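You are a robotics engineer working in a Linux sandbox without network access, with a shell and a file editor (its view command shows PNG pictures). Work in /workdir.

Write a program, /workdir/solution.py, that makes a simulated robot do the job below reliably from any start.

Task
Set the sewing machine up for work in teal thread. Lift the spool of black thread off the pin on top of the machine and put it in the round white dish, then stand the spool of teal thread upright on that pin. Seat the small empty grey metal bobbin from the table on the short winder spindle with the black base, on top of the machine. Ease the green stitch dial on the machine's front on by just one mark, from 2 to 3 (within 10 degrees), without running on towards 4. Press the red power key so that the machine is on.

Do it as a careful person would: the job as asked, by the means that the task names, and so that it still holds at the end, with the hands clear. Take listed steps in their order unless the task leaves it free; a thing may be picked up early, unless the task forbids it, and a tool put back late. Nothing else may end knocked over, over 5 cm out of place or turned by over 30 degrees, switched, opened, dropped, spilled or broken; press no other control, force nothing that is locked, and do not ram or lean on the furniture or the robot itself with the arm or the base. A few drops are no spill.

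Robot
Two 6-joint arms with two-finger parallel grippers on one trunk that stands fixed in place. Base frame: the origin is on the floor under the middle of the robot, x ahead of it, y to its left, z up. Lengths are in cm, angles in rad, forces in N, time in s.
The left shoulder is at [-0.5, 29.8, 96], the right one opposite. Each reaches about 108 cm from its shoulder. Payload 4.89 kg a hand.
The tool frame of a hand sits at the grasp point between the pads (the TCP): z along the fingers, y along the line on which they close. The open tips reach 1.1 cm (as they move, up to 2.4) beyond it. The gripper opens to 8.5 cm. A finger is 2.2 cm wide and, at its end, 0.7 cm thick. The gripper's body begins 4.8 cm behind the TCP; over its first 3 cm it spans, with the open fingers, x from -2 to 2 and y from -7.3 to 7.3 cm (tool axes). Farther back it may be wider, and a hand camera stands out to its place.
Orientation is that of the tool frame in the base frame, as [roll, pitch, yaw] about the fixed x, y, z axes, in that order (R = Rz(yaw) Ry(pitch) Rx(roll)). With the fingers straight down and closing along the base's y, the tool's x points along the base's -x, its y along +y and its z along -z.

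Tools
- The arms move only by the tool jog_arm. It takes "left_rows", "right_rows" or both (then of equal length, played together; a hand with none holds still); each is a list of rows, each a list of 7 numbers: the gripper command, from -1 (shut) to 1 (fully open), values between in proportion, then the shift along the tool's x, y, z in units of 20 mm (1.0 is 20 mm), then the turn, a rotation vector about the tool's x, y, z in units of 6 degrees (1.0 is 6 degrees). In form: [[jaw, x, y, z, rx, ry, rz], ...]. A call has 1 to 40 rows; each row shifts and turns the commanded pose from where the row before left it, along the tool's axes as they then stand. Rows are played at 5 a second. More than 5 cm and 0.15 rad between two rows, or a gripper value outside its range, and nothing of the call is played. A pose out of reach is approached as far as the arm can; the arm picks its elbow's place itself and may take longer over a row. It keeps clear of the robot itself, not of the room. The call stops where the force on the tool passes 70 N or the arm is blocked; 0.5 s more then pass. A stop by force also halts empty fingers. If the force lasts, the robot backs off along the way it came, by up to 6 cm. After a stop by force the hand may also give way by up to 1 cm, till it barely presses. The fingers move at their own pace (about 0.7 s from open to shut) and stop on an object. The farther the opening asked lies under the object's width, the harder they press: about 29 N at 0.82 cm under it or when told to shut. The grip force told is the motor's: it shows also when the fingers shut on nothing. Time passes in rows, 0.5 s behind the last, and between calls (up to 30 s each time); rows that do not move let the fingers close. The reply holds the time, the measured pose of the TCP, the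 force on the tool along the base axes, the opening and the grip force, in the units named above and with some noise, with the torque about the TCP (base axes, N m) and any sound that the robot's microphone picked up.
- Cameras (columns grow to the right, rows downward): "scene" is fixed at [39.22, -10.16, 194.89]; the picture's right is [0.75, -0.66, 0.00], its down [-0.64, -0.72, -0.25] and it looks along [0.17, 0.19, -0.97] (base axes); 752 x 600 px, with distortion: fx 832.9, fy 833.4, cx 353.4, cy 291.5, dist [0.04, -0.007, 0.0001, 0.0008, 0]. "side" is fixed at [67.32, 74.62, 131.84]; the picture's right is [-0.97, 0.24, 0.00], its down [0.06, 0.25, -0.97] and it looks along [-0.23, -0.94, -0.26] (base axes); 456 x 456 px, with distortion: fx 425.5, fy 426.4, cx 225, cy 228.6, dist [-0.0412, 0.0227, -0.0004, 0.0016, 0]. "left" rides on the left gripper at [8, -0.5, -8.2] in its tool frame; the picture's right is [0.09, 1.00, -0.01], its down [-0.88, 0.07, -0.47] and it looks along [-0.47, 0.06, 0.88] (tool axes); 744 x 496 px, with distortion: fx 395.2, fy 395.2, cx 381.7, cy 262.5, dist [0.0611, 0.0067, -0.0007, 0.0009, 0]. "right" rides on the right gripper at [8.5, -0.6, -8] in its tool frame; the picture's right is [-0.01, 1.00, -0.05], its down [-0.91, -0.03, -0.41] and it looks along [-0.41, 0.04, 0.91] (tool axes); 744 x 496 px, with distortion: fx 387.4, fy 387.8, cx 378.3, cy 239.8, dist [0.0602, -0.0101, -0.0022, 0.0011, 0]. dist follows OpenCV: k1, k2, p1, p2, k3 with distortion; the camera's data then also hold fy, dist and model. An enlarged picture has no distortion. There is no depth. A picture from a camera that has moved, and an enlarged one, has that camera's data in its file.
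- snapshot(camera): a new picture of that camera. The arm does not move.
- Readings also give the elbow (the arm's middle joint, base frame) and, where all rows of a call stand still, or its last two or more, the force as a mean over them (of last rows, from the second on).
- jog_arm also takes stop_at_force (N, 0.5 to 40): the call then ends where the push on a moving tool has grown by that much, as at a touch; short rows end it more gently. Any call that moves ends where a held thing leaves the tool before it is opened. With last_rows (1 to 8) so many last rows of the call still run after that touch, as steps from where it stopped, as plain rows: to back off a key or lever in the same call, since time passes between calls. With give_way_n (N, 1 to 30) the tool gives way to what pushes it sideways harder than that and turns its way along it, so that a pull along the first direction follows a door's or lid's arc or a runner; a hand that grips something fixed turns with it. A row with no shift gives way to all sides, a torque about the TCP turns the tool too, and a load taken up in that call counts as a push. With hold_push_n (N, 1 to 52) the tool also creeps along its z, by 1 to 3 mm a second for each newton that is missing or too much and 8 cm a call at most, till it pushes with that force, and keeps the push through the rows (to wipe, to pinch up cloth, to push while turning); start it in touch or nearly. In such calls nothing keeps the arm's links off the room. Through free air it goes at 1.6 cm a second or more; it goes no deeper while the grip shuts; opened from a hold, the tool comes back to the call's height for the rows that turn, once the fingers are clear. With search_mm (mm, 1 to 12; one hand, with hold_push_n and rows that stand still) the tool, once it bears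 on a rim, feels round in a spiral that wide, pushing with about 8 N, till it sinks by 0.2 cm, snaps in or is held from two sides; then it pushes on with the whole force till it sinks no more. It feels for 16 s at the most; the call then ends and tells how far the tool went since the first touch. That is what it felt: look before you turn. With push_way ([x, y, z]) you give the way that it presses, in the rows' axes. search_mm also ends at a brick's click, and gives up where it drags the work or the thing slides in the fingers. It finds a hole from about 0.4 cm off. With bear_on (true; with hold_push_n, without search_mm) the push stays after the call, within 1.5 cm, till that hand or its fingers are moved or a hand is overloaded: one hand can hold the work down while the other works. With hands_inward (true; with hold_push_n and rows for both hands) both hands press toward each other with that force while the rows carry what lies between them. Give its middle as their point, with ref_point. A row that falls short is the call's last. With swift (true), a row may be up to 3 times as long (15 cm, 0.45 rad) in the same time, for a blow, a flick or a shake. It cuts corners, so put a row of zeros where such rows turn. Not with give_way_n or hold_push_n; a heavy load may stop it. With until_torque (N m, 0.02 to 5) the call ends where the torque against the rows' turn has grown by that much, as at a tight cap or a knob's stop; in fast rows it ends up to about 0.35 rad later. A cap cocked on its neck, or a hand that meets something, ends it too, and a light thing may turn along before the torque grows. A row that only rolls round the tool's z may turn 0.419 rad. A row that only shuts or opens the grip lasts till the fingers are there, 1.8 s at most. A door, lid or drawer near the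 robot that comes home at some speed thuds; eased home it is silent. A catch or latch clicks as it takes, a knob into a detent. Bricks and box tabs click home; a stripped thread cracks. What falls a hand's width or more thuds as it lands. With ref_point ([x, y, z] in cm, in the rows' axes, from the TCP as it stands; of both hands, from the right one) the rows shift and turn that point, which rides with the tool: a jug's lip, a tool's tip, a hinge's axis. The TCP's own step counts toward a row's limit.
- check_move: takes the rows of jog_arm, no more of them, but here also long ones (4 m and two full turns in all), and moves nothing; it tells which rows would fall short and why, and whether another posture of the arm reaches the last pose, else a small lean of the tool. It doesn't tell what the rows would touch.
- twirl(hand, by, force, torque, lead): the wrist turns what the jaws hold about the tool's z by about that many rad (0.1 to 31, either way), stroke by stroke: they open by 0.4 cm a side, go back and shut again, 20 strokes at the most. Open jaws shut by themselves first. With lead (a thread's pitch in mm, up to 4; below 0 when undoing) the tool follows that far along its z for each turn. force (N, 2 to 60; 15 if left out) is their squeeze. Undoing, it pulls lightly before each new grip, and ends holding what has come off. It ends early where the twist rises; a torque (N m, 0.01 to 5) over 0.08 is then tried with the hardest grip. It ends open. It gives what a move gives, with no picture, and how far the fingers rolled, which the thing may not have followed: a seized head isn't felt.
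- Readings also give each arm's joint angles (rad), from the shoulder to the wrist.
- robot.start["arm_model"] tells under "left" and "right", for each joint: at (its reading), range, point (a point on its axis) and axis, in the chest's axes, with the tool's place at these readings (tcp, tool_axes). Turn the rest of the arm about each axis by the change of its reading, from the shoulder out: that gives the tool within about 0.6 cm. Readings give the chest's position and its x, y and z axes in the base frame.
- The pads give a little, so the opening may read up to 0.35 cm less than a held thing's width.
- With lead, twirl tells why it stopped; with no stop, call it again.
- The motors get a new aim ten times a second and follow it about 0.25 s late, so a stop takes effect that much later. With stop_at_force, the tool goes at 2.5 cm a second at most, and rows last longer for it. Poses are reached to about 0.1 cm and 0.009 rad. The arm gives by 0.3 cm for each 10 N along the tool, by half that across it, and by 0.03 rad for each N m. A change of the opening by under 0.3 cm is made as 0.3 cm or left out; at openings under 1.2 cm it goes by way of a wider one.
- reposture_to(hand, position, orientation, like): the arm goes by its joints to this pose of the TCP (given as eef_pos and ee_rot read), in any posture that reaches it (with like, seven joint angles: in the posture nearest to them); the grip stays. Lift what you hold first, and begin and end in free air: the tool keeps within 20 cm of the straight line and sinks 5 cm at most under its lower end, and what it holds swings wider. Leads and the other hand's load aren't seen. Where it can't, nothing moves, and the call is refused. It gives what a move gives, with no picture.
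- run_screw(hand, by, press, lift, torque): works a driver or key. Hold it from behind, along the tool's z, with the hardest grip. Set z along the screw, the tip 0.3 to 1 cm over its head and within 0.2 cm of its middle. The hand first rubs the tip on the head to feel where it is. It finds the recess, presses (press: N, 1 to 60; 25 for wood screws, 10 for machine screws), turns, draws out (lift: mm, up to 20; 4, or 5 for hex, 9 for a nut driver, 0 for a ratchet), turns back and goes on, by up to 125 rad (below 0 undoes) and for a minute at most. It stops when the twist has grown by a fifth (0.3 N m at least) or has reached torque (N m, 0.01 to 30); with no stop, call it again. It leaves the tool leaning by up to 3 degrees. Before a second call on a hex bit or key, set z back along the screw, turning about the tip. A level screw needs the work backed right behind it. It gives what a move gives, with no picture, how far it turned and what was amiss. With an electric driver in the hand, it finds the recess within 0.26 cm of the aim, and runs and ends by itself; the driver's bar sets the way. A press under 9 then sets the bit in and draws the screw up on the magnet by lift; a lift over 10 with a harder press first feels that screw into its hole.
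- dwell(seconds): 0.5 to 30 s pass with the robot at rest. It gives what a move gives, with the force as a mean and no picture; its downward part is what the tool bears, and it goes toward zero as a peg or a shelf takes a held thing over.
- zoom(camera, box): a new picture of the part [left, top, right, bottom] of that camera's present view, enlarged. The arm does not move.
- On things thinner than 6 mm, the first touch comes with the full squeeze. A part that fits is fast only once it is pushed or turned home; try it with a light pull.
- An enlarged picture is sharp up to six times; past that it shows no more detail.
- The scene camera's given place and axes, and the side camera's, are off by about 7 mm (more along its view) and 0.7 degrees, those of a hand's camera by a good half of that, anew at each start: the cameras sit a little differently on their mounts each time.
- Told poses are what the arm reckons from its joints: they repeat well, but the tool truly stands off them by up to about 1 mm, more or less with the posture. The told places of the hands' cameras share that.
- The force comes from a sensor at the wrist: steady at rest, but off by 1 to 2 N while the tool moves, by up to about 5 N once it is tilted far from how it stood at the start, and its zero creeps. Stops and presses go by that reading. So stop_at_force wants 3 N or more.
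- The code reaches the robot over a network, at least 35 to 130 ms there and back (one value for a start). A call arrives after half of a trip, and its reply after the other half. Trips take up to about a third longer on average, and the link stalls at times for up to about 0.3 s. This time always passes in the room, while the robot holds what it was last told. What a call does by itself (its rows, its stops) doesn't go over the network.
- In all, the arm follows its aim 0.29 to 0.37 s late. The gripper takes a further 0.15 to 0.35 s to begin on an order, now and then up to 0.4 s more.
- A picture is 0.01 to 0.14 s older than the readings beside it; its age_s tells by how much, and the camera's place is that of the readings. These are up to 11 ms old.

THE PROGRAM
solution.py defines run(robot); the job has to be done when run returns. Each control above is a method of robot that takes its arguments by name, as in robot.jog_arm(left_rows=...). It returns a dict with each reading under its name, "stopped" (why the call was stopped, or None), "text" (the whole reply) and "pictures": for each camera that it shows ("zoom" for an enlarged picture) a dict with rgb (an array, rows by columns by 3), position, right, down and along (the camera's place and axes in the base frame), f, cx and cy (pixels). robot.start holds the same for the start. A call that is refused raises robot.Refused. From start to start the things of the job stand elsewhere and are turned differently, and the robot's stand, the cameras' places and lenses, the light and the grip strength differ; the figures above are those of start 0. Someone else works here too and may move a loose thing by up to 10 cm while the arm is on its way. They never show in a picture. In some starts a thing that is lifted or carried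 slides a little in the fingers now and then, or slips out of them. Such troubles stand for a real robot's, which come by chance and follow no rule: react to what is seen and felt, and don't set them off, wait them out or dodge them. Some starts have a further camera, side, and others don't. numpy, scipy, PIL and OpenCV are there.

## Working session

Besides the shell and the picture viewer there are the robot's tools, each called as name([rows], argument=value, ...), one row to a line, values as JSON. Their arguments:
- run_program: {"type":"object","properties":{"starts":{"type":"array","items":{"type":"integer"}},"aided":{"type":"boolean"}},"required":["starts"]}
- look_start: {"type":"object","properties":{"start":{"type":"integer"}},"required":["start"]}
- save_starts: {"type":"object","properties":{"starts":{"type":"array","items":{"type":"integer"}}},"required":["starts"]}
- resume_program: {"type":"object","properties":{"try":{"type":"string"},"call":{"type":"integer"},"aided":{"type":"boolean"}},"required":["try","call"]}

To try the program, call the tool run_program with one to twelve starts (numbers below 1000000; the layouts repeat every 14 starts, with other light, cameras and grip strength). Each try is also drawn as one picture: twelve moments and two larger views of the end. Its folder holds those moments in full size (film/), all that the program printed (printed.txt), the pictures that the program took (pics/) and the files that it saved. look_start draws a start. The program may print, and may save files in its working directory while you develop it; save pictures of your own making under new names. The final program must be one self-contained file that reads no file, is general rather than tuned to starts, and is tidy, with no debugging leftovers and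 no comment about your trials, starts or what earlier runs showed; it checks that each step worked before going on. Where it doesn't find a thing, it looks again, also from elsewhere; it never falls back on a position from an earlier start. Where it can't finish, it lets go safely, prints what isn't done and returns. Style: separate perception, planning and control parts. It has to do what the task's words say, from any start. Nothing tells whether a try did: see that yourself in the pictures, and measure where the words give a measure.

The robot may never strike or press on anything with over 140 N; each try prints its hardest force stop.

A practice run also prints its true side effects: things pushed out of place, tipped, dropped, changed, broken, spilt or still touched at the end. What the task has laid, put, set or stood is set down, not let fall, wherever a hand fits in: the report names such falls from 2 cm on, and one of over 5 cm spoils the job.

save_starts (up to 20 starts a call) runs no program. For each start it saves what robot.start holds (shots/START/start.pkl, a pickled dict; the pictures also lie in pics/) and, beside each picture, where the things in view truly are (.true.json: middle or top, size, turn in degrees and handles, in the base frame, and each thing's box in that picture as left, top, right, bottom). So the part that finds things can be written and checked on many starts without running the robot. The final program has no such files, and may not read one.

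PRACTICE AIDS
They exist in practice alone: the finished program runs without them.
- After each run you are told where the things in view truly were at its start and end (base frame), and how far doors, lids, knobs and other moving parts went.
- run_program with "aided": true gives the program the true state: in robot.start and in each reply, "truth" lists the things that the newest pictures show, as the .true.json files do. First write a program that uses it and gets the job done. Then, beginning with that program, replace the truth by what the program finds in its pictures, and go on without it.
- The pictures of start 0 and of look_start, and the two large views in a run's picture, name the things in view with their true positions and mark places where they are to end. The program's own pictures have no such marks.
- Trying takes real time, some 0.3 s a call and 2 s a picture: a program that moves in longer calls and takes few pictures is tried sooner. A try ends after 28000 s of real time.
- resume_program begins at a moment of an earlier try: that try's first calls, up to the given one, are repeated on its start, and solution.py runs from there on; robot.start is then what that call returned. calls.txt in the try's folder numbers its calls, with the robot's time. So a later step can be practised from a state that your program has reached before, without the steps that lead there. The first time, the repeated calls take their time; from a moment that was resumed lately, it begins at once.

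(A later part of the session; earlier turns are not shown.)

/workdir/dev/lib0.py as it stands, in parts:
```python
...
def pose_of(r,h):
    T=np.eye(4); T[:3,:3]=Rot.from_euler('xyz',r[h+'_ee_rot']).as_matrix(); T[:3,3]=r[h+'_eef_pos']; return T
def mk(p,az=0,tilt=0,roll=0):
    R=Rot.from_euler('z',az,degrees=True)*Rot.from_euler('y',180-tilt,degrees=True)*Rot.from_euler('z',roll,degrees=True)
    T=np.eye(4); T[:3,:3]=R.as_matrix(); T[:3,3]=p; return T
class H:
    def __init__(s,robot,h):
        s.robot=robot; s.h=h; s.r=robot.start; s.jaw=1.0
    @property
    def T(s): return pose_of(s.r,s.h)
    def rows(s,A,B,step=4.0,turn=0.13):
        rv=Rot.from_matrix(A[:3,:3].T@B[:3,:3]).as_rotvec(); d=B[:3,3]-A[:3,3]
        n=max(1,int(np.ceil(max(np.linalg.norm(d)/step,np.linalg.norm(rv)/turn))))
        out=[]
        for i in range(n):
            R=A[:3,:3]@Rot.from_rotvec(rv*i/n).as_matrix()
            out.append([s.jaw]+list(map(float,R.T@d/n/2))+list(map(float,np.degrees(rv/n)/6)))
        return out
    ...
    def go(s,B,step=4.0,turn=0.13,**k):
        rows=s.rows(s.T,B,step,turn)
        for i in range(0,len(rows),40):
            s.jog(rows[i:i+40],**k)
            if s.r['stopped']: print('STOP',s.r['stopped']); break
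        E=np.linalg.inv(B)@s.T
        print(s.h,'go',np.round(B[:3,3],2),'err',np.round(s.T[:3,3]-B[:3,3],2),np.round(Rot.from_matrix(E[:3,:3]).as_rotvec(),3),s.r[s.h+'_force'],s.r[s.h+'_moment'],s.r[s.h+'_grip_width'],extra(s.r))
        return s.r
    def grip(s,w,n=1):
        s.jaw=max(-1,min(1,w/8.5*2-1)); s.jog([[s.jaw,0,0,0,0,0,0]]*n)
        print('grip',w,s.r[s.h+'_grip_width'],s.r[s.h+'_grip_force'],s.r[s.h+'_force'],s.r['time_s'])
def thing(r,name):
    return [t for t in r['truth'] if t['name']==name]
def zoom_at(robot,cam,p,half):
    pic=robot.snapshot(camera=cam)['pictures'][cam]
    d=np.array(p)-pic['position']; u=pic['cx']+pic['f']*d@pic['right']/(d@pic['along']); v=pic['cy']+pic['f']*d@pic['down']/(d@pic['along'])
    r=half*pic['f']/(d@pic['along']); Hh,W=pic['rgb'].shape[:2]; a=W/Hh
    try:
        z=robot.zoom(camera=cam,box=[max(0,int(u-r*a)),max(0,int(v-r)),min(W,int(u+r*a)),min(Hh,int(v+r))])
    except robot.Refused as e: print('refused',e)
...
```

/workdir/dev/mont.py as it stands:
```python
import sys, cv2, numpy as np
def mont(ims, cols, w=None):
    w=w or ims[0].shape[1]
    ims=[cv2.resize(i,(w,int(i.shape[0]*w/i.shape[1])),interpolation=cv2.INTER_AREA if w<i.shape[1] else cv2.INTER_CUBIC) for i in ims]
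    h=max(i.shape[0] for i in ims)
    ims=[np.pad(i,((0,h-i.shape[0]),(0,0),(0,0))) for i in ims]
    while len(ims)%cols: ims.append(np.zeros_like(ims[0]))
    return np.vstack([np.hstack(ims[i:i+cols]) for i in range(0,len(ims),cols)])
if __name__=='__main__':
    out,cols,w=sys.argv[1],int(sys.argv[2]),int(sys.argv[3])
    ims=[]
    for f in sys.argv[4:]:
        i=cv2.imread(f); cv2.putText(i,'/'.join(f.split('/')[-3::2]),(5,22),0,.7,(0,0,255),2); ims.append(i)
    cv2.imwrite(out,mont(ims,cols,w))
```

View /workdir/dev/m1.png

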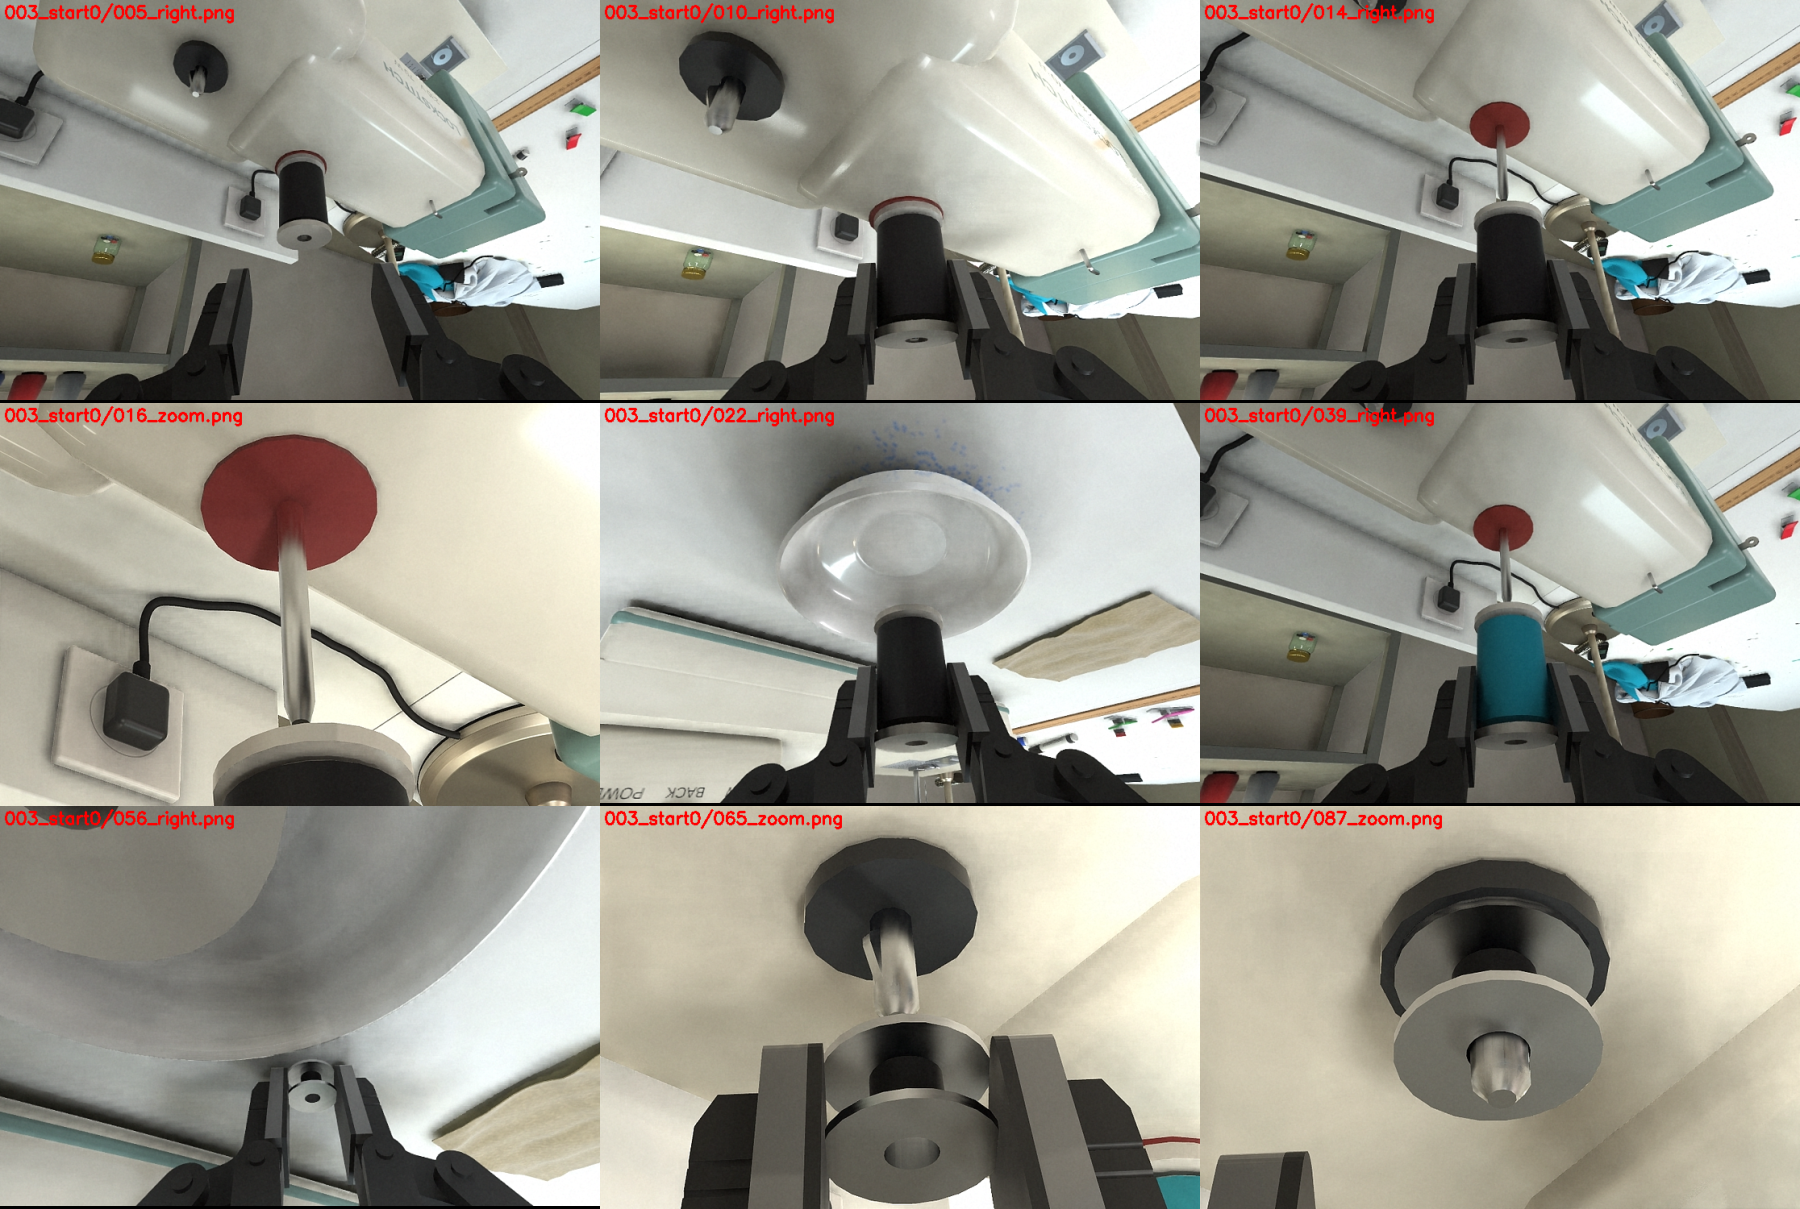

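View /workdir/dev/m2.png

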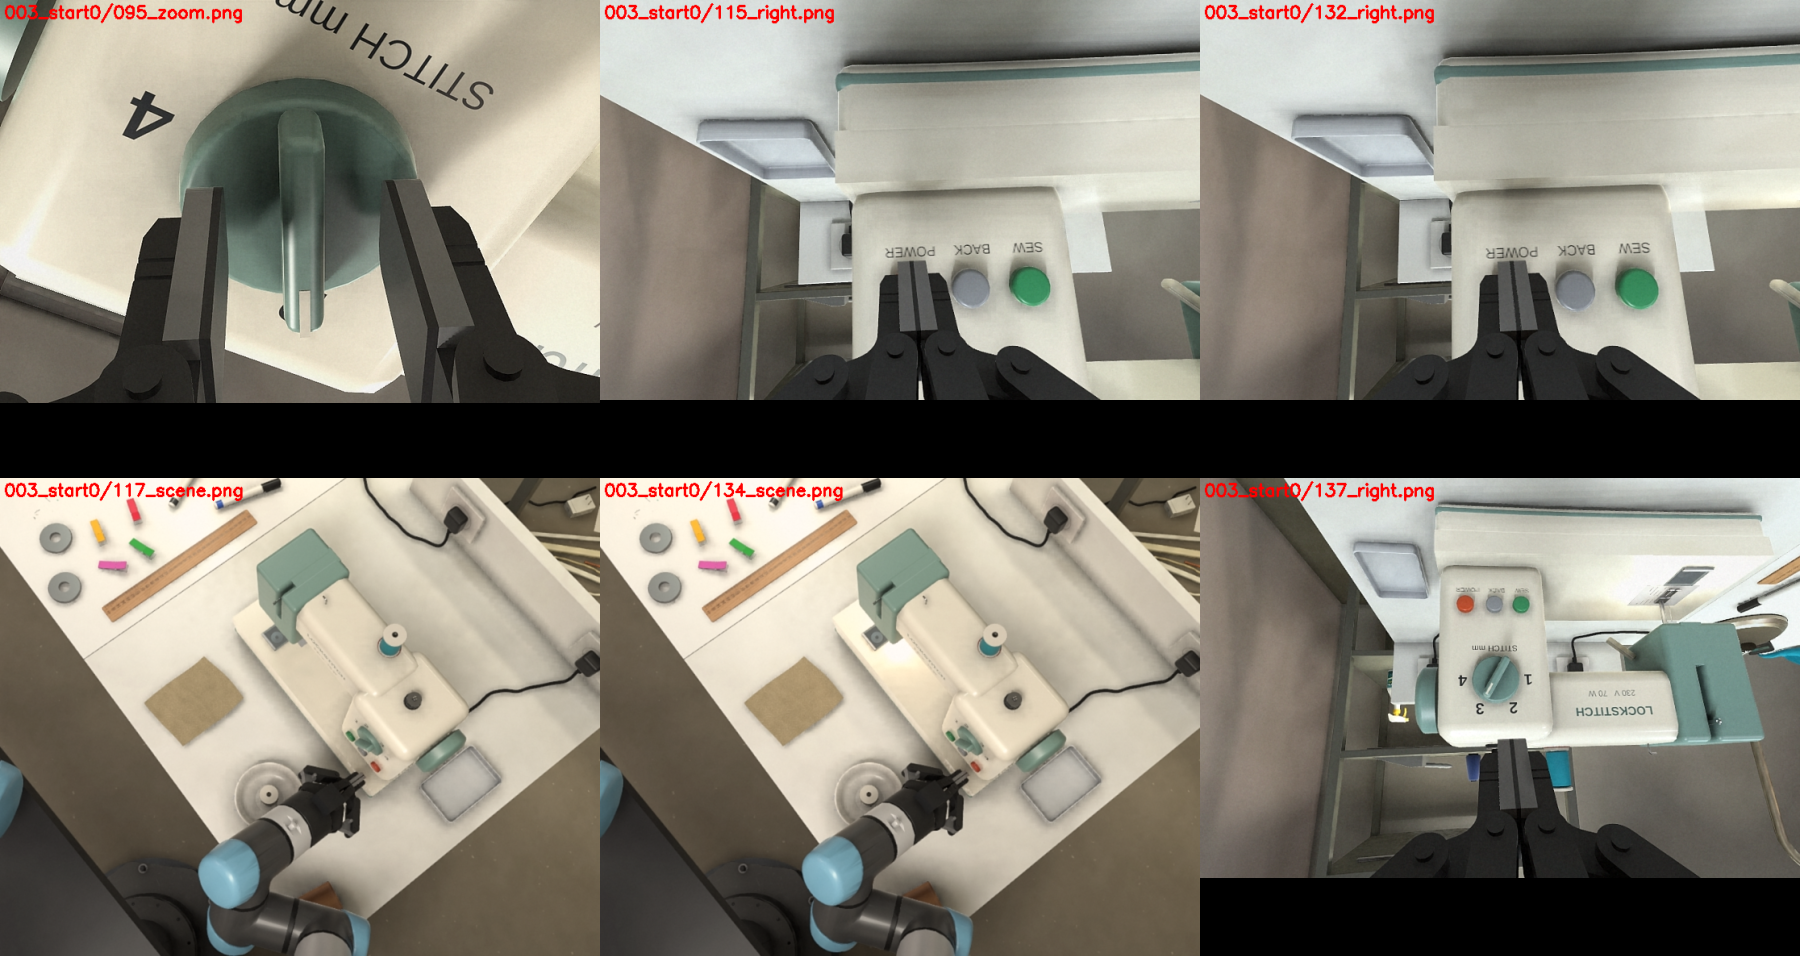

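save_starts(starts=[20,21,22,23,24,25,26,27,28,29,30,31,32,33,34,35,36,37,38,39])

```text
shots/20: start.pkl, pics/000_scene.true.json, pics/000_right.true.json, pics/000_left.true.json, pics/000_side.true.json
shots/21: start.pkl, pics/000_scene.true.json, pics/000_right.true.json, pics/000_left.true.json, pics/000_side.true.json
shots/22: start.pkl, pics/000_scene.true.json, pics/000_right.true.json, pics/000_left.true.json, pics/000_side.true.json
shots/23: start.pkl, pics/000_scene.true.json, pics/000_right.true.json, pics/000_left.true.json, pics/000_side.true.json
shots/24: start.pkl, pics/000_scene.true.json, pics/000_right.true.json, pics/000_left.true.json, pics/000_side.true.json
shots/25: start.pkl, pics/000_scene.true.json, pics/000_right.true.json, pics/000_left.true.json, pics/000_side.true.json
shots/26: start.pkl, pics/000_scene.true.json, pics/000_right.true.json, pics/000_left.true.json, pics/000_side.true.json
shots/27: start.pkl, pics/000_scene.true.json, pics/000_right.true.json, pics/000_left.true.json, pics/000_side.true.json
shots/28: start.pkl, pics/000_scene.true.json, pics/000_right.true.json, pics/000_left.true.json, pics/000_side.true.json
shots/29: start.pkl, pics/000_scene.true.json, pics/000_right.true.json, pics/000_left.true.json, pics/000_side.true.json
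shots/30: start.pkl, pics/000_scene.true.json, pics/000_right.true.json, pics/000_left.true.json, pics/000_side.true.json
shots/31: start.pkl, pics/000_scene.true.json, pics/000_right.true.json, pics/000_left.true.json, pics/000_side.true.json
shots/32: start.pkl, pics/000_scene.true.json, pics/000_right.true.json, pics/000_left.true.json, pics/000_side.true.json
shots/33: start.pkl, pics/000_scene.true.json, pics/000_right.true.json, pics/000_left.true.json, pics/000_side.true.json
shots/34: start.pkl, pics/000_scene.true.json, pics/000_right.true.json, pics/000_left.true.json, pics/000_side.true.json
shots/35: start.pkl, pics/000_scene.true.json, pics/000_right.true.json, pics/000_left.true.json, pics/000_side.true.json
shots/36: start.pkl, pics/000_scene.true.json, pics/000_right.true.json, pics/000_left.true.json, pics/000_side.true.json
shots/37: start.pkl, pics/000_scene.true.json, pics/000_right.true.json, pics/000_left.true.json, pics/000_side.true.json
shots/38: start.pkl, pics/000_scene.true.json, pics/000_right.true.json, pics/000_left.true.json, pics/000_side.true.json
shots/39: start.pkl, pics/000_scene.true.json, pics/000_right.true.json, pics/000_left.true.json, pics/000_side.true.json
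```

```bash
cd /workdir && python3 - <<'E'
import pickle, numpy as np, sys
sys.path.insert(0,'dev')
from lib0 import *
np.set_printoptions(precision=2,suppress=True,linewidth=200)
M=[];S=[];models=set();side=[];tcp=[]
for s in range(40):
    d=pickle.load(open(f'shots/{s}/start.pkl','rb'))
    for h in('left','right'):
        T=pose_of(d,h); p=d['pictures'][h]
        M.append(np.r_[T[:3,:3].T@(p['position']-T[:3,3]),T[:3,:3].T@p['along'],T[:3,:3].T@p['right'],p['f'],p['cx'],p['cy'],p['dist'][:2]])
    tcp.append(d['left_eef_pos']+d['right_eef_pos'])
    p=d['pictures']['scene'];S.append(np.r_[p['position'],p['along'],p['f'],p['dist'][:2]])
    for c,p in d['pictures'].items(): models.add((c,p.get('model'),p['rgb'].shape,str(p['rgb'].dtype)))
    side.append('side' in d['pictures'])
for A in (M,S,tcp):
    A=np.array(A);print(A.min(0));print(A.mean(0));print(A.max(0))
print(models,sum(side))
E
```

```text
[  7.46  -0.65  -8.52  -0.51  -0.07   0.86  -0.11   0.99  -0.1  349.2  349.7  233.1   -0.01  -0.03]
[  8.11  -0.04  -8.15  -0.43   0.     0.9   -0.     1.    -0.   411.55 369.92 247.99   0.04  -0.01]
[  8.61   0.68  -7.77  -0.35   0.07   0.94   0.12   1.     0.08 472.6  392.1  262.9    0.07   0.01]
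[ -0.34 -49.09 190.    -0.21  -0.25  -1.   540.6   -0.02  -0.02]
[ 45.32  -9.37 196.59   0.07   0.18  -0.96 769.25   0.01  -0.  ]
[ 69.22  29.66 225.33   0.44   0.43  -0.9  849.7    0.06   0.02]
[ 31.73  10.01 127.35  33.75 -22.51 127.24]
[ 36.78  17.04 130.39  36.82 -14.93 129.88]
[ 44.5   34.1  135.97  42.86  -7.46 135.72]
{('scene', 'radial', (600, 752, 3), 'uint8'), ('right', 'radial', (496, 744, 3), 'uint8'), ('left', 'radial', (496, 744, 3), 'uint8'), ('side', 'radial', (456, 456, 3), 'uint8')} 40
```

```bash
cd /workdir && python3 - <<'E'
s=open('dev/lib0.py').read()
s=s.replace("s.jaw=1.0\n","s.jaw=1.0; s.C=pose_of(s.r,h)\n").replace("rows=s.rows(s.T,B,step,turn)","rows=s.rows(s.C,B,step,turn)+[[s.jaw,0,0,0,0,0,0]]*k.pop('rest',0); s.C=B")
open('dev/lib0.py','w').write(s)
E
cat dev/lib0.py - > solution.py <<'E'
def campose(p):
    T=np.eye(4); T[:3,:3]=np.c_[p['right'],p['down'],p['along']]; T[:3,3]=p['position']; return T
def run(robot):
    s=robot.start; Z=np.array([0,0,1.])
    R=H(robot,'right'); L=H(robot,'left')
    M={h:np.linalg.inv(pose_of(s,h))@campose(s['pictures'][h]) for h in('left','right')}
    pin=np.array(thing(s,'spool pin')[0]['top']); wd=np.array(thing(s,'bobbin winder spindle')[0]['top'])
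    dial=np.array(thing(s,'stitch length dial')[0]['centre']); key=np.array(thing(s,'sewing machine power key')[0]['centre'])
    bob=np.array(thing(s,'empty bobbin')[0]['centre']); teal=min((np.array(t['centre']) for t in thing(s,'spool of thread')),key=lambda p:p[2])
    dish=np.array(thing(s,'sorting dish')[0]['top'])
    def look(A,p,az,tilt,d,roll=0):
        T=mk([0,0,0],az,tilt,roll); C=T@M[A.h]; T[:3,3]=p-C[:3,3]-d*C[:3,2]; A.go(T,rest=2)
        r=robot.dwell(seconds=1); print('   after',np.round(np.array(r[A.h+'_eef_pos'])-A.r[A.h+'_eef_pos'],2),r[A.h+'_joint angles'])
    L.go(mk([25,50,130]))
    R.go(mk([45,10,125],0,0)); zoom_at(robot,'side',[45,10,135],17)
    R.go(mk([45,10,125],-20,0)); zoom_at(robot,'side',[45,10,133],12)
    R.go(mk([45,10,125],70,0))
    for w in (8.5,4.5,3,0):
        R.grip(w); zoom_at(robot,'side',[45,10,132],10)
    R.grip(8.5)
    for az,t,d in((0,15,20),(45,30,18),(100,25,20),(-50,10,21),(160,0,21),(90,5,22)):
        look(R,wd,az,t,d); zoom_at(robot,'right',wd,2.5)
    look(R,wd+[0,0,-12],90,40,42); robot.snapshot(camera='right')
    look(R,wd+[0,-5,-14],90,62,33); robot.snapshot(camera='right')
    look(R,wd+[-6,-3,-12],45,55,33); robot.snapshot(camera='right')
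    look(R,dial-4*Z,25,60,22); zoom_at(robot,'right',dial-4*Z,8)
    look(R,dial-4*Z,-5,62,22); zoom_at(robot,'right',dial-4*Z,8)
    look(R,dial-4*Z,-30,45,22); zoom_at(robot,'right',dial-4*Z,8)
    look(R,dial+[0,14,-6],0,55,33); robot.snapshot(camera='right')
    look(R,dish,0,15,24); zoom_at(robot,'right',dish+Z,8)
    look(R,dish,60,0,24); zoom_at(robot,'right',dish+Z,8)
    look(R,bob,60,10,18); zoom_at(robot,'right',bob,2)
    look(R,bob,0,10,18); zoom_at(robot,'right',bob,2)
    look(R,teal,0,10,20); zoom_at(robot,'right',teal,4)
    look(R,teal,80,10,20); zoom_at(robot,'right',teal,4)
    R.go(mk([40,-35,125],0,0))
    L.go(mk([45,35,130],0,45),rest=2); robot.snapshot(camera='left')
    L.go(mk([55,25,135],-90,15),rest=2); robot.snapshot(camera='left')
E
```

```text
(no output)
```

run_program(starts=[0], aided=true)

```text
start 0: the program ran to its end; ended at 111 s after 98 calls; force stops 0; side effects: none; picture: runs/005_start0/film.png
truly, at the start (base frame, cm): spool of thread middle [71.3, 3.1, 109.9], turned -94.0 degrees; sorting dish top [46.5, 1.1, 80.5], turned 172.0 degrees; spool of thread middle [49.3, -18.1, 82.3], turned 20.0 degrees; spool pin top [71.3, 3.1, 107.4], turned -94.0 degrees; empty bobbin middle [54.3, 9.1, 80.3], turned -126.0 degrees; bobbin winder spindle top [68.2, -4.7, 107.2], turned -94.0 degrees; stitch length dial middle [61.2, -4.4, 100.6], turned to -30.0 degrees (shut -90.0, open 90.0); sewing machine power key middle [61.3, -7.5, 92.0], slid to -0.0 (shut 0.0, open 0.3); take-up lever middle [66.0, 19.2, 105.4], slid to 0.01 (shut 0.0, open 5.0); bobbin winder middle [68.2, -4.7, 107.2], slid to 0.0 (shut 0.0, open 1.2)
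truly, at the end (base frame, cm): spool of thread middle [71.3, 3.1, 109.9], turned -94.0 degrees; sorting dish top [46.5, 1.1, 80.5], turned 172.0 degrees; spool of thread middle [49.3, -18.1, 82.3], turned 20.0 degrees; spool pin top [71.3, 3.1, 107.4], turned -94.0 degrees; empty bobbin middle [54.3, 9.1, 80.3], turned -126.0 degrees; bobbin winder spindle top [68.2, -4.7, 107.2], turned -94.0 degrees; stitch length dial middle [61.2, -4.4, 100.6], turned to -30.0 degrees (shut -90.0, open 90.0); sewing machine power key middle [61.3, -7.5, 92.0], slid to -0.0 (shut 0.0, open 0.3); take-up lever middle [66.0, 19.2, 105.4], slid to 0.01 (shut 0.0, open 5.0); handwheel middle [67.9, -12.4, 101.3], turned to -0.0 degrees (shut 0.0, open 360.0); bobbin winder middle [68.2, -4.7, 107.2], slid to 0.0 (shut 0.0, open 1.2)
truly, parts that move: stitch length dial turns from -90 (shut) to 90 (open) degrees: -30 at the start, -30 to -30 on the way, -30 at the end; sewing machine power key slides from 0 (shut) to 3 (open) mm: -0 at the start, -0 to -0 on the way, -0 at the end; take-up lever slides from 0 (shut) to 50 (open) mm: 0.1 at the start, 0.1 to 0.1 on the way, 0.1 at the end; bobbin winder slides from 0 (shut) to 12 (open) mm: 0 at the start, 0 to 0 on the way, 0 at the end; sew key slides from 0 (shut) to 3 (open) mm: -0 at the start, -0 to -0 on the way, -0 at the end; reverse key slides from 0 (shut) to 3 (open) mm: -0 at the start, -0 to -0 on the way, -0 at the end; handwheel turns from 0 (shut) to 360 (open) degrees: -0 at the start, -0 to -0 on the way, -0 at the end; presser foot lever turns from 0 (shut) to 50 (open) degrees: -0 at the start, -0 to -0 on the way, -0 at the end
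1.443] [-1.9, -0.4, -0.9] [0.09, -0.08, -0.18] 8.48 {'right hand out of reach, approached as far as the arm can': 'row 5 (row 5: joint 6 at its end (1 is at the shoulder); short by 1.1 cm and 0.105 rad)'}
   after [ 0.01  0.   -0.01] [-0.49, 0.284, 0.0, 2.178, 1.693, 0.208, 3.053]
right go [ 40.25   8.98 103.18] err [ 23.05 -50.93 -14.8 ] [-1.243 -0.998 -1.664] [-1.8, -0.6, -1.5] [0.18, -0.09, -0.18] 8.48 {}
   after [0.   0.01 0.01] [-0.585, 0.613, 0.0, 1.649, 1.319, 0.714, 2.529]
right go [41.64  0.82 93.56] err [ 26.42 -38.89  -4.54] [-0.261 -1.211 -2.147] [-1.7, -0.2, -0.4] [0.02, -0.15, -0.16] 8.48 {'right hand out of reach, approached as far as the arm can': 'row 4 (row 4: joint 6 at its end (1 is at the shoulder); short by 2.3 cm and 0.122 rad)'}
   after [0.   0.   0.01] [-0.515, 0.497, 0.0, 1.911, 2.091, 0.552, 3.063]
right go [46.09 -0.18 94.38] err [ 18.6  -35.26  -3.58] [ 1.204 -0.345 -2.139] [-1.1, 0.1, 0.3] [-0.06, -0.04, -0.08] 8.48 {}
   after [0. 0. 0.] [-0.492, 0.38, 0.0, 2.215, 2.798, 0.588, 2.471]
right go [54.18  8.77 88.77] err [  3.27 -38.41  -7.5 ] [ 0.815 -0.349 -2.316] [-1.0, -0.3, -0.1] [0.02, -0.09, -0.05] 8.48 {}
   after [ 0.01 -0.01  0.01] [-0.408, 0.482, 0.0, 2.367, 2.93, 0.709, 2.426]
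right go [53.95  9.04 88.77] err [  3.51 -39.06  -7.75] [ 0.05  -1.243 -2.387] [-1.7, 0.4, 0.0] [-0.07, -0.12, -0.17] 8.48 {'right hand out of reach, approached as far as the arm can': 'row 8 (row 8: joint 6 at its end (1 is at the shoulder); short by 0.2 cm and 0.122 rad)'}
   after [0. 0. 0.] [-0.463, 0.525, 0.0, 2.344, 2.784, 0.578, 3.053]
right go [ 47.83 -18.23  92.43] err [  9.94 -11.57 -10.35] [ 0.052 -1.243 -2.388] [-1.1, -0.4, -0.2] [0.02, -0.1, -0.04] 8.48 {'right hand out of reach, approached as far as the arm can': 'row 1 (row 1: joint 6 at its end (1 is at the shoulder); short by 2.4 cm and 0.0 rad)'}
   after [ 0.    0.   -0.01] [-0.454, 0.497, 0.0, 2.337, 2.761, 0.578, 3.067]
right go [ 49.18 -19.57  92.43] err [ 7.79 -8.93 -9.29] [ 0.882  0.239 -2.531] [-0.9, 0.1, -0.1] [0.0, -0.11, -0.05] 8.48 {}
   after [-0.01  0.    0.  ] [-0.365, 0.433, 0.0, 2.421, 3.098, 0.768, 1.995]
right go [ 40. -35. 125.] err [ 12.45 -13.24 -10.68] [ 0.464 -1.243 -2.337] [-2.1, 0.6, -0.1] [-0.07, -0.16, -0.22] 8.51 {}
left go [ 45.  35. 130.] err [ 0.01 -0.02  0.  ] [ 0.002  0.    -0.001] [2.3, 1.1, -0.6] [-0.12, 0.21, -0.07] 8.51 {}
left go [ 55.  25. 135.] err [ 0.02 -0.04 -0.11] [-0.002  0.002 -0.002] [-0.9, 0.3, 0.0] [-0.04, -0.11, 0.02] 8.51 {}
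```

```bash
cd /workdir && cut -c1-290 runs/005_start0/printed.txt | sed 's/right go//' | head -24; ls runs/005_start0/pics/*.png | xargs -n1 basename | tr '\n' ' '
```

```text
left go [ 25.  50. 130.] err [ 0.04 -0.09 -0.09] [ 0.004 -0.002 -0.002] [-0.1, -0.4, 0.7] [0.06, -0.02, -0.03] 8.51 {}
 [ 45.  10. 125.] err [-0.01  0.01 -0.02] [ 0.004  0.002 -0.002] [0.0, -0.6, 0.1] [0.1, -0.01, 0.0] 8.51 {}
 [ 45.  10. 125.] err [ 0.03 -0.02 -0.03] [0.001 0.    0.001] [0.5, 0.0, -0.4] [0.01, 0.03, 0.0] 8.51 {}
 [ 45.  10. 125.] err [ 0.02 -0.02 -0.02] [-0.002 -0.     0.002] [0.3, -0.5, 0.1] [0.08, 0.0, 0.02] 8.51 {}
grip 8.5 8.51 0.0 [0.3, -0.3, 0.3] 11.7
grip 4.5 4.51 0.1 [0.5, -0.6, 0.2] 13.6
grip 3 3.04 0.1 [0.3, -0.7, 0.2] 15.3
grip 0 0.0 22.3 [0.4, -0.5, -0.1] 17.2
grip 8.5 8.48 0.0 [0.4, -0.7, 0.2] 19.5
 [ 65.86  -4.83 117.16] err [ 0.   -0.11 -0.01] [-0.003 -0.001  0.002] [-0.1, 0.6, 0.1] [-0.08, 0.01, -0.01] 8.48 {}
   after [-0.01  0.01  0.01] [0.398, 0.358, 0.0, 1.154, 1.756, 1.669, 0.386]
 [ 65.96  -7.02 115.04] err [-0.03 -0.05  0.04] [ 0.002 -0.001  0.002] [-0.2, 0.1, 0.8] [-0.07, 0.0, 0.02] 8.51 {}
   after [ 0.   -0.03 -0.02] [0.239, 0.201, 0.0, 1.527, 2.187, 1.309, -0.48]
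 [ 69.03  -8.65 116.6 ] err [-0.03 -0.09  0.01] [ 0.001 -0.005  0.002] [-0.4, -0.4, -0.5] [0.05, -0.05, -0.01] 8.48 {}
   after [0. 0. 0.] [0.147, 0.45, 0.0, 1.009, 1.447, 1.129, -1.6]
 [ 66.77  -3.26 118.15] err [ 0.01 -0.09  0.01] [ 0.002 -0.001 -0.   ] [0.4, 0.4, 0.6] [-0.03, 0.05, -0.02] 8.48 {}
   after [ 0.   -0.01  0.01] [0.438, 0.553, 0.0, 0.777, 1.374, 1.742, 1.306]
 [ 68.35  -4.57 118.34] err [-0.42  0.22 -0.05] [-0.069 -0.023 -0.81 ] [-0.5, 0.1, 0.0] [-0.01, -0.09, 0.01] 8.48 {'right hand out of reach, approached as far as the arm can': 'row 15 (row 15: joint 6 at its end (1 is at the shoulder); short by 0.1 cm and 0.07 rad)'}
   after [ 0.03 -0.01  0.  ] [0.379, 0.644, 0.0, 0.593, 1.194, 1.627, 3.058]
 [ 68.41  -6.25 119.16] err [-0.41  1.78 -0.86] [-0.161  0.081 -2.023] [0.1, 0.1, -0.2] [-0.01, -0.02, -0.01] 8.48 {'right hand out of reach, approached as far as the arm can': 'row 1 (row 1: joint 6 at its end (1 is at the shoulder); short by 0.1 cm and 0.122 rad)'}
   after [-0.01  0.01 -0.01] [0.377, 0.635, 0.0, 0.607, 1.206, 1.625, 3.061]
 [ 69.16 -30.81 112.84] err [ 1.35 27.61  4.82] [-0.838  0.413 -1.886] [0.4, -0.4, -0.3] [0.06, 0.04, 0.0] 8.51 {'right hand out of reach, approached as far as the arm can': 'row 1 (row 1: joint 3, 6 at its end (1 is at the shoulder); short by 0.7 cm and 0.017 rad)'}
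   after [ 0.05 -0.01 -0.05] [0.38, 0.922, 0.0, 0.084, 0.899, 1.627, 3.06]
 [ 68.82 -31.54  99.17] err [ 1.85 28.32 18.18] [-1.207  0.646 -1.721] [0.2, -0.6, -0.4] [0.09, 0.01, 0.0] 8.48 {'right hand out of reach, approached as far as the arm can': 'row 1 (row 1: joint 3, 6 at its end (1 is at the shoulder); short by 3.1 cm and 0.087 rad)'}
000_left.png 000_right.png 000_scene.png 000_side.png 004_side.png 005_zoom.png 007_side.png 008_zoom.png 012_side.png 013_zoom.png 015_side.png 016_zoom.png 018_side.png 019_zoom.png 022_side.png 023_zoom.png 028_right.png 029_zoom.png 033_right.png 034_zoom.png 037_right.png 038_zoom.png 042_right.png 043_zoom.png 047_right.png 048_zoom.png 051_right.png 052_zoom.png 056_right.png 059_right.png 063_right.png 067_right.png 068_zoom.png 071_right.png 072_zoom.png 076_right.png 077_zoom.png 081_right.png 084_right.png 085_zoom.png 089_right.png 090_zoom.png 094_right.png 095_zoom.png 098_right.png 099_zoom.png 103_right.png 104_zoom.png 108_right.png 109_zoom.png 113_left.png 115_left.png 
```

```bash
cd /workdir && cat > dev/rect.py <<'E'
import json, cv2, numpy as np, sys
sys.path.insert(0,'dev')
from lib0 import *
def load(path):
    p=json.load(open(path.replace('.png','.json'))); p={k:(np.array(v) if isinstance(v,list) else v) for k,v in p.items()}; p['rgb']=cv2.imread(path)[:,:,::-1].copy(); return p
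def proj(p,P):
    d=P-p['position']; x=d@p['right']/(d@p['along']); y=d@p['down']/(d@p['along'])
    if 'dist' in p:
        k1,k2,p1,p2,k3=p['dist']; r=x*x+y*y; s=1+k1*r+k2*r*r; x,y=x*s+2*p1*x*y+p2*(r+2*x*x),y*s+p1*(r+2*y*y)+2*p2*x*y
    return np.stack([p['cx']+p['f']*x,p['cy']+p.get('fy',p['f'])*y],-1)
def rect(p,o,a,b,ra,rb,res=30,gamma=1,grid=2):
    A,B=np.meshgrid(np.arange(ra[0],ra[1],1/res),np.arange(rb[0],rb[1],1/res))
    uv=proj(p,o+A[...,None]*a+B[...,None]*b).astype(np.float32)
    im=cv2.remap(p['rgb'][:,:,::-1],uv[...,0],uv[...,1],cv2.INTER_CUBIC); im=((im/255.)**gamma*255).astype(np.uint8)
    ov=im.copy()
    for t in range(int(np.ceil(ra[0]/grid))*grid,ra[1],grid):
        x=int((t-ra[0])*res); cv2.line(ov,(x,0),(x,9999),(0,200,255),1); cv2.putText(im,str(t),(x+2,12),0,.45,(0,0,255),1); cv2.putText(ov,str(t),(x+2,12),0,.45,(0,0,255),1)
    for t in range(int(np.ceil(rb[0]/grid))*grid,rb[1],grid):
        y=int((t-rb[0])*res); cv2.line(ov,(0,y),(9999,y),(0,200,255),1); cv2.putText(im,str(t),(2,y-2),0,.45,(0,0,255),1); cv2.putText(ov,str(t),(2,y-2),0,.45,(0,0,255),1)
    return cv2.addWeighted(im,.6,ov,.4,0)
E
python3 - <<'E'
import sys; sys.path.insert(0,'dev')
from rect import *
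from mont import mont
P='runs/005_start0/pics/'
ims=[]
T=mk([45,10,125],-20,0); ims.append(rect(load(P+'008_zoom.png'),T[:3,3],T[:3,0],T[:3,2],(-10,12),(-19,5),24,.55))
T=mk([45,10,125],0,0); ims.append(rect(load(P+'005_zoom.png'),T[:3,3],T[:3,0],T[:3,2],(-13,20),(-31,5),16,.55))
T=mk([45,10,125],70,0)
for n in('013','016','019','023'): ims.append(rect(load(P+n+'_zoom.png'),T[:3,3],T[:3,1],T[:3,2],(-11,11),(-19,5),24,.55))
cv2.imwrite('dev/m1.png',mont(ims,3))
E
```

```text
(no output)
```

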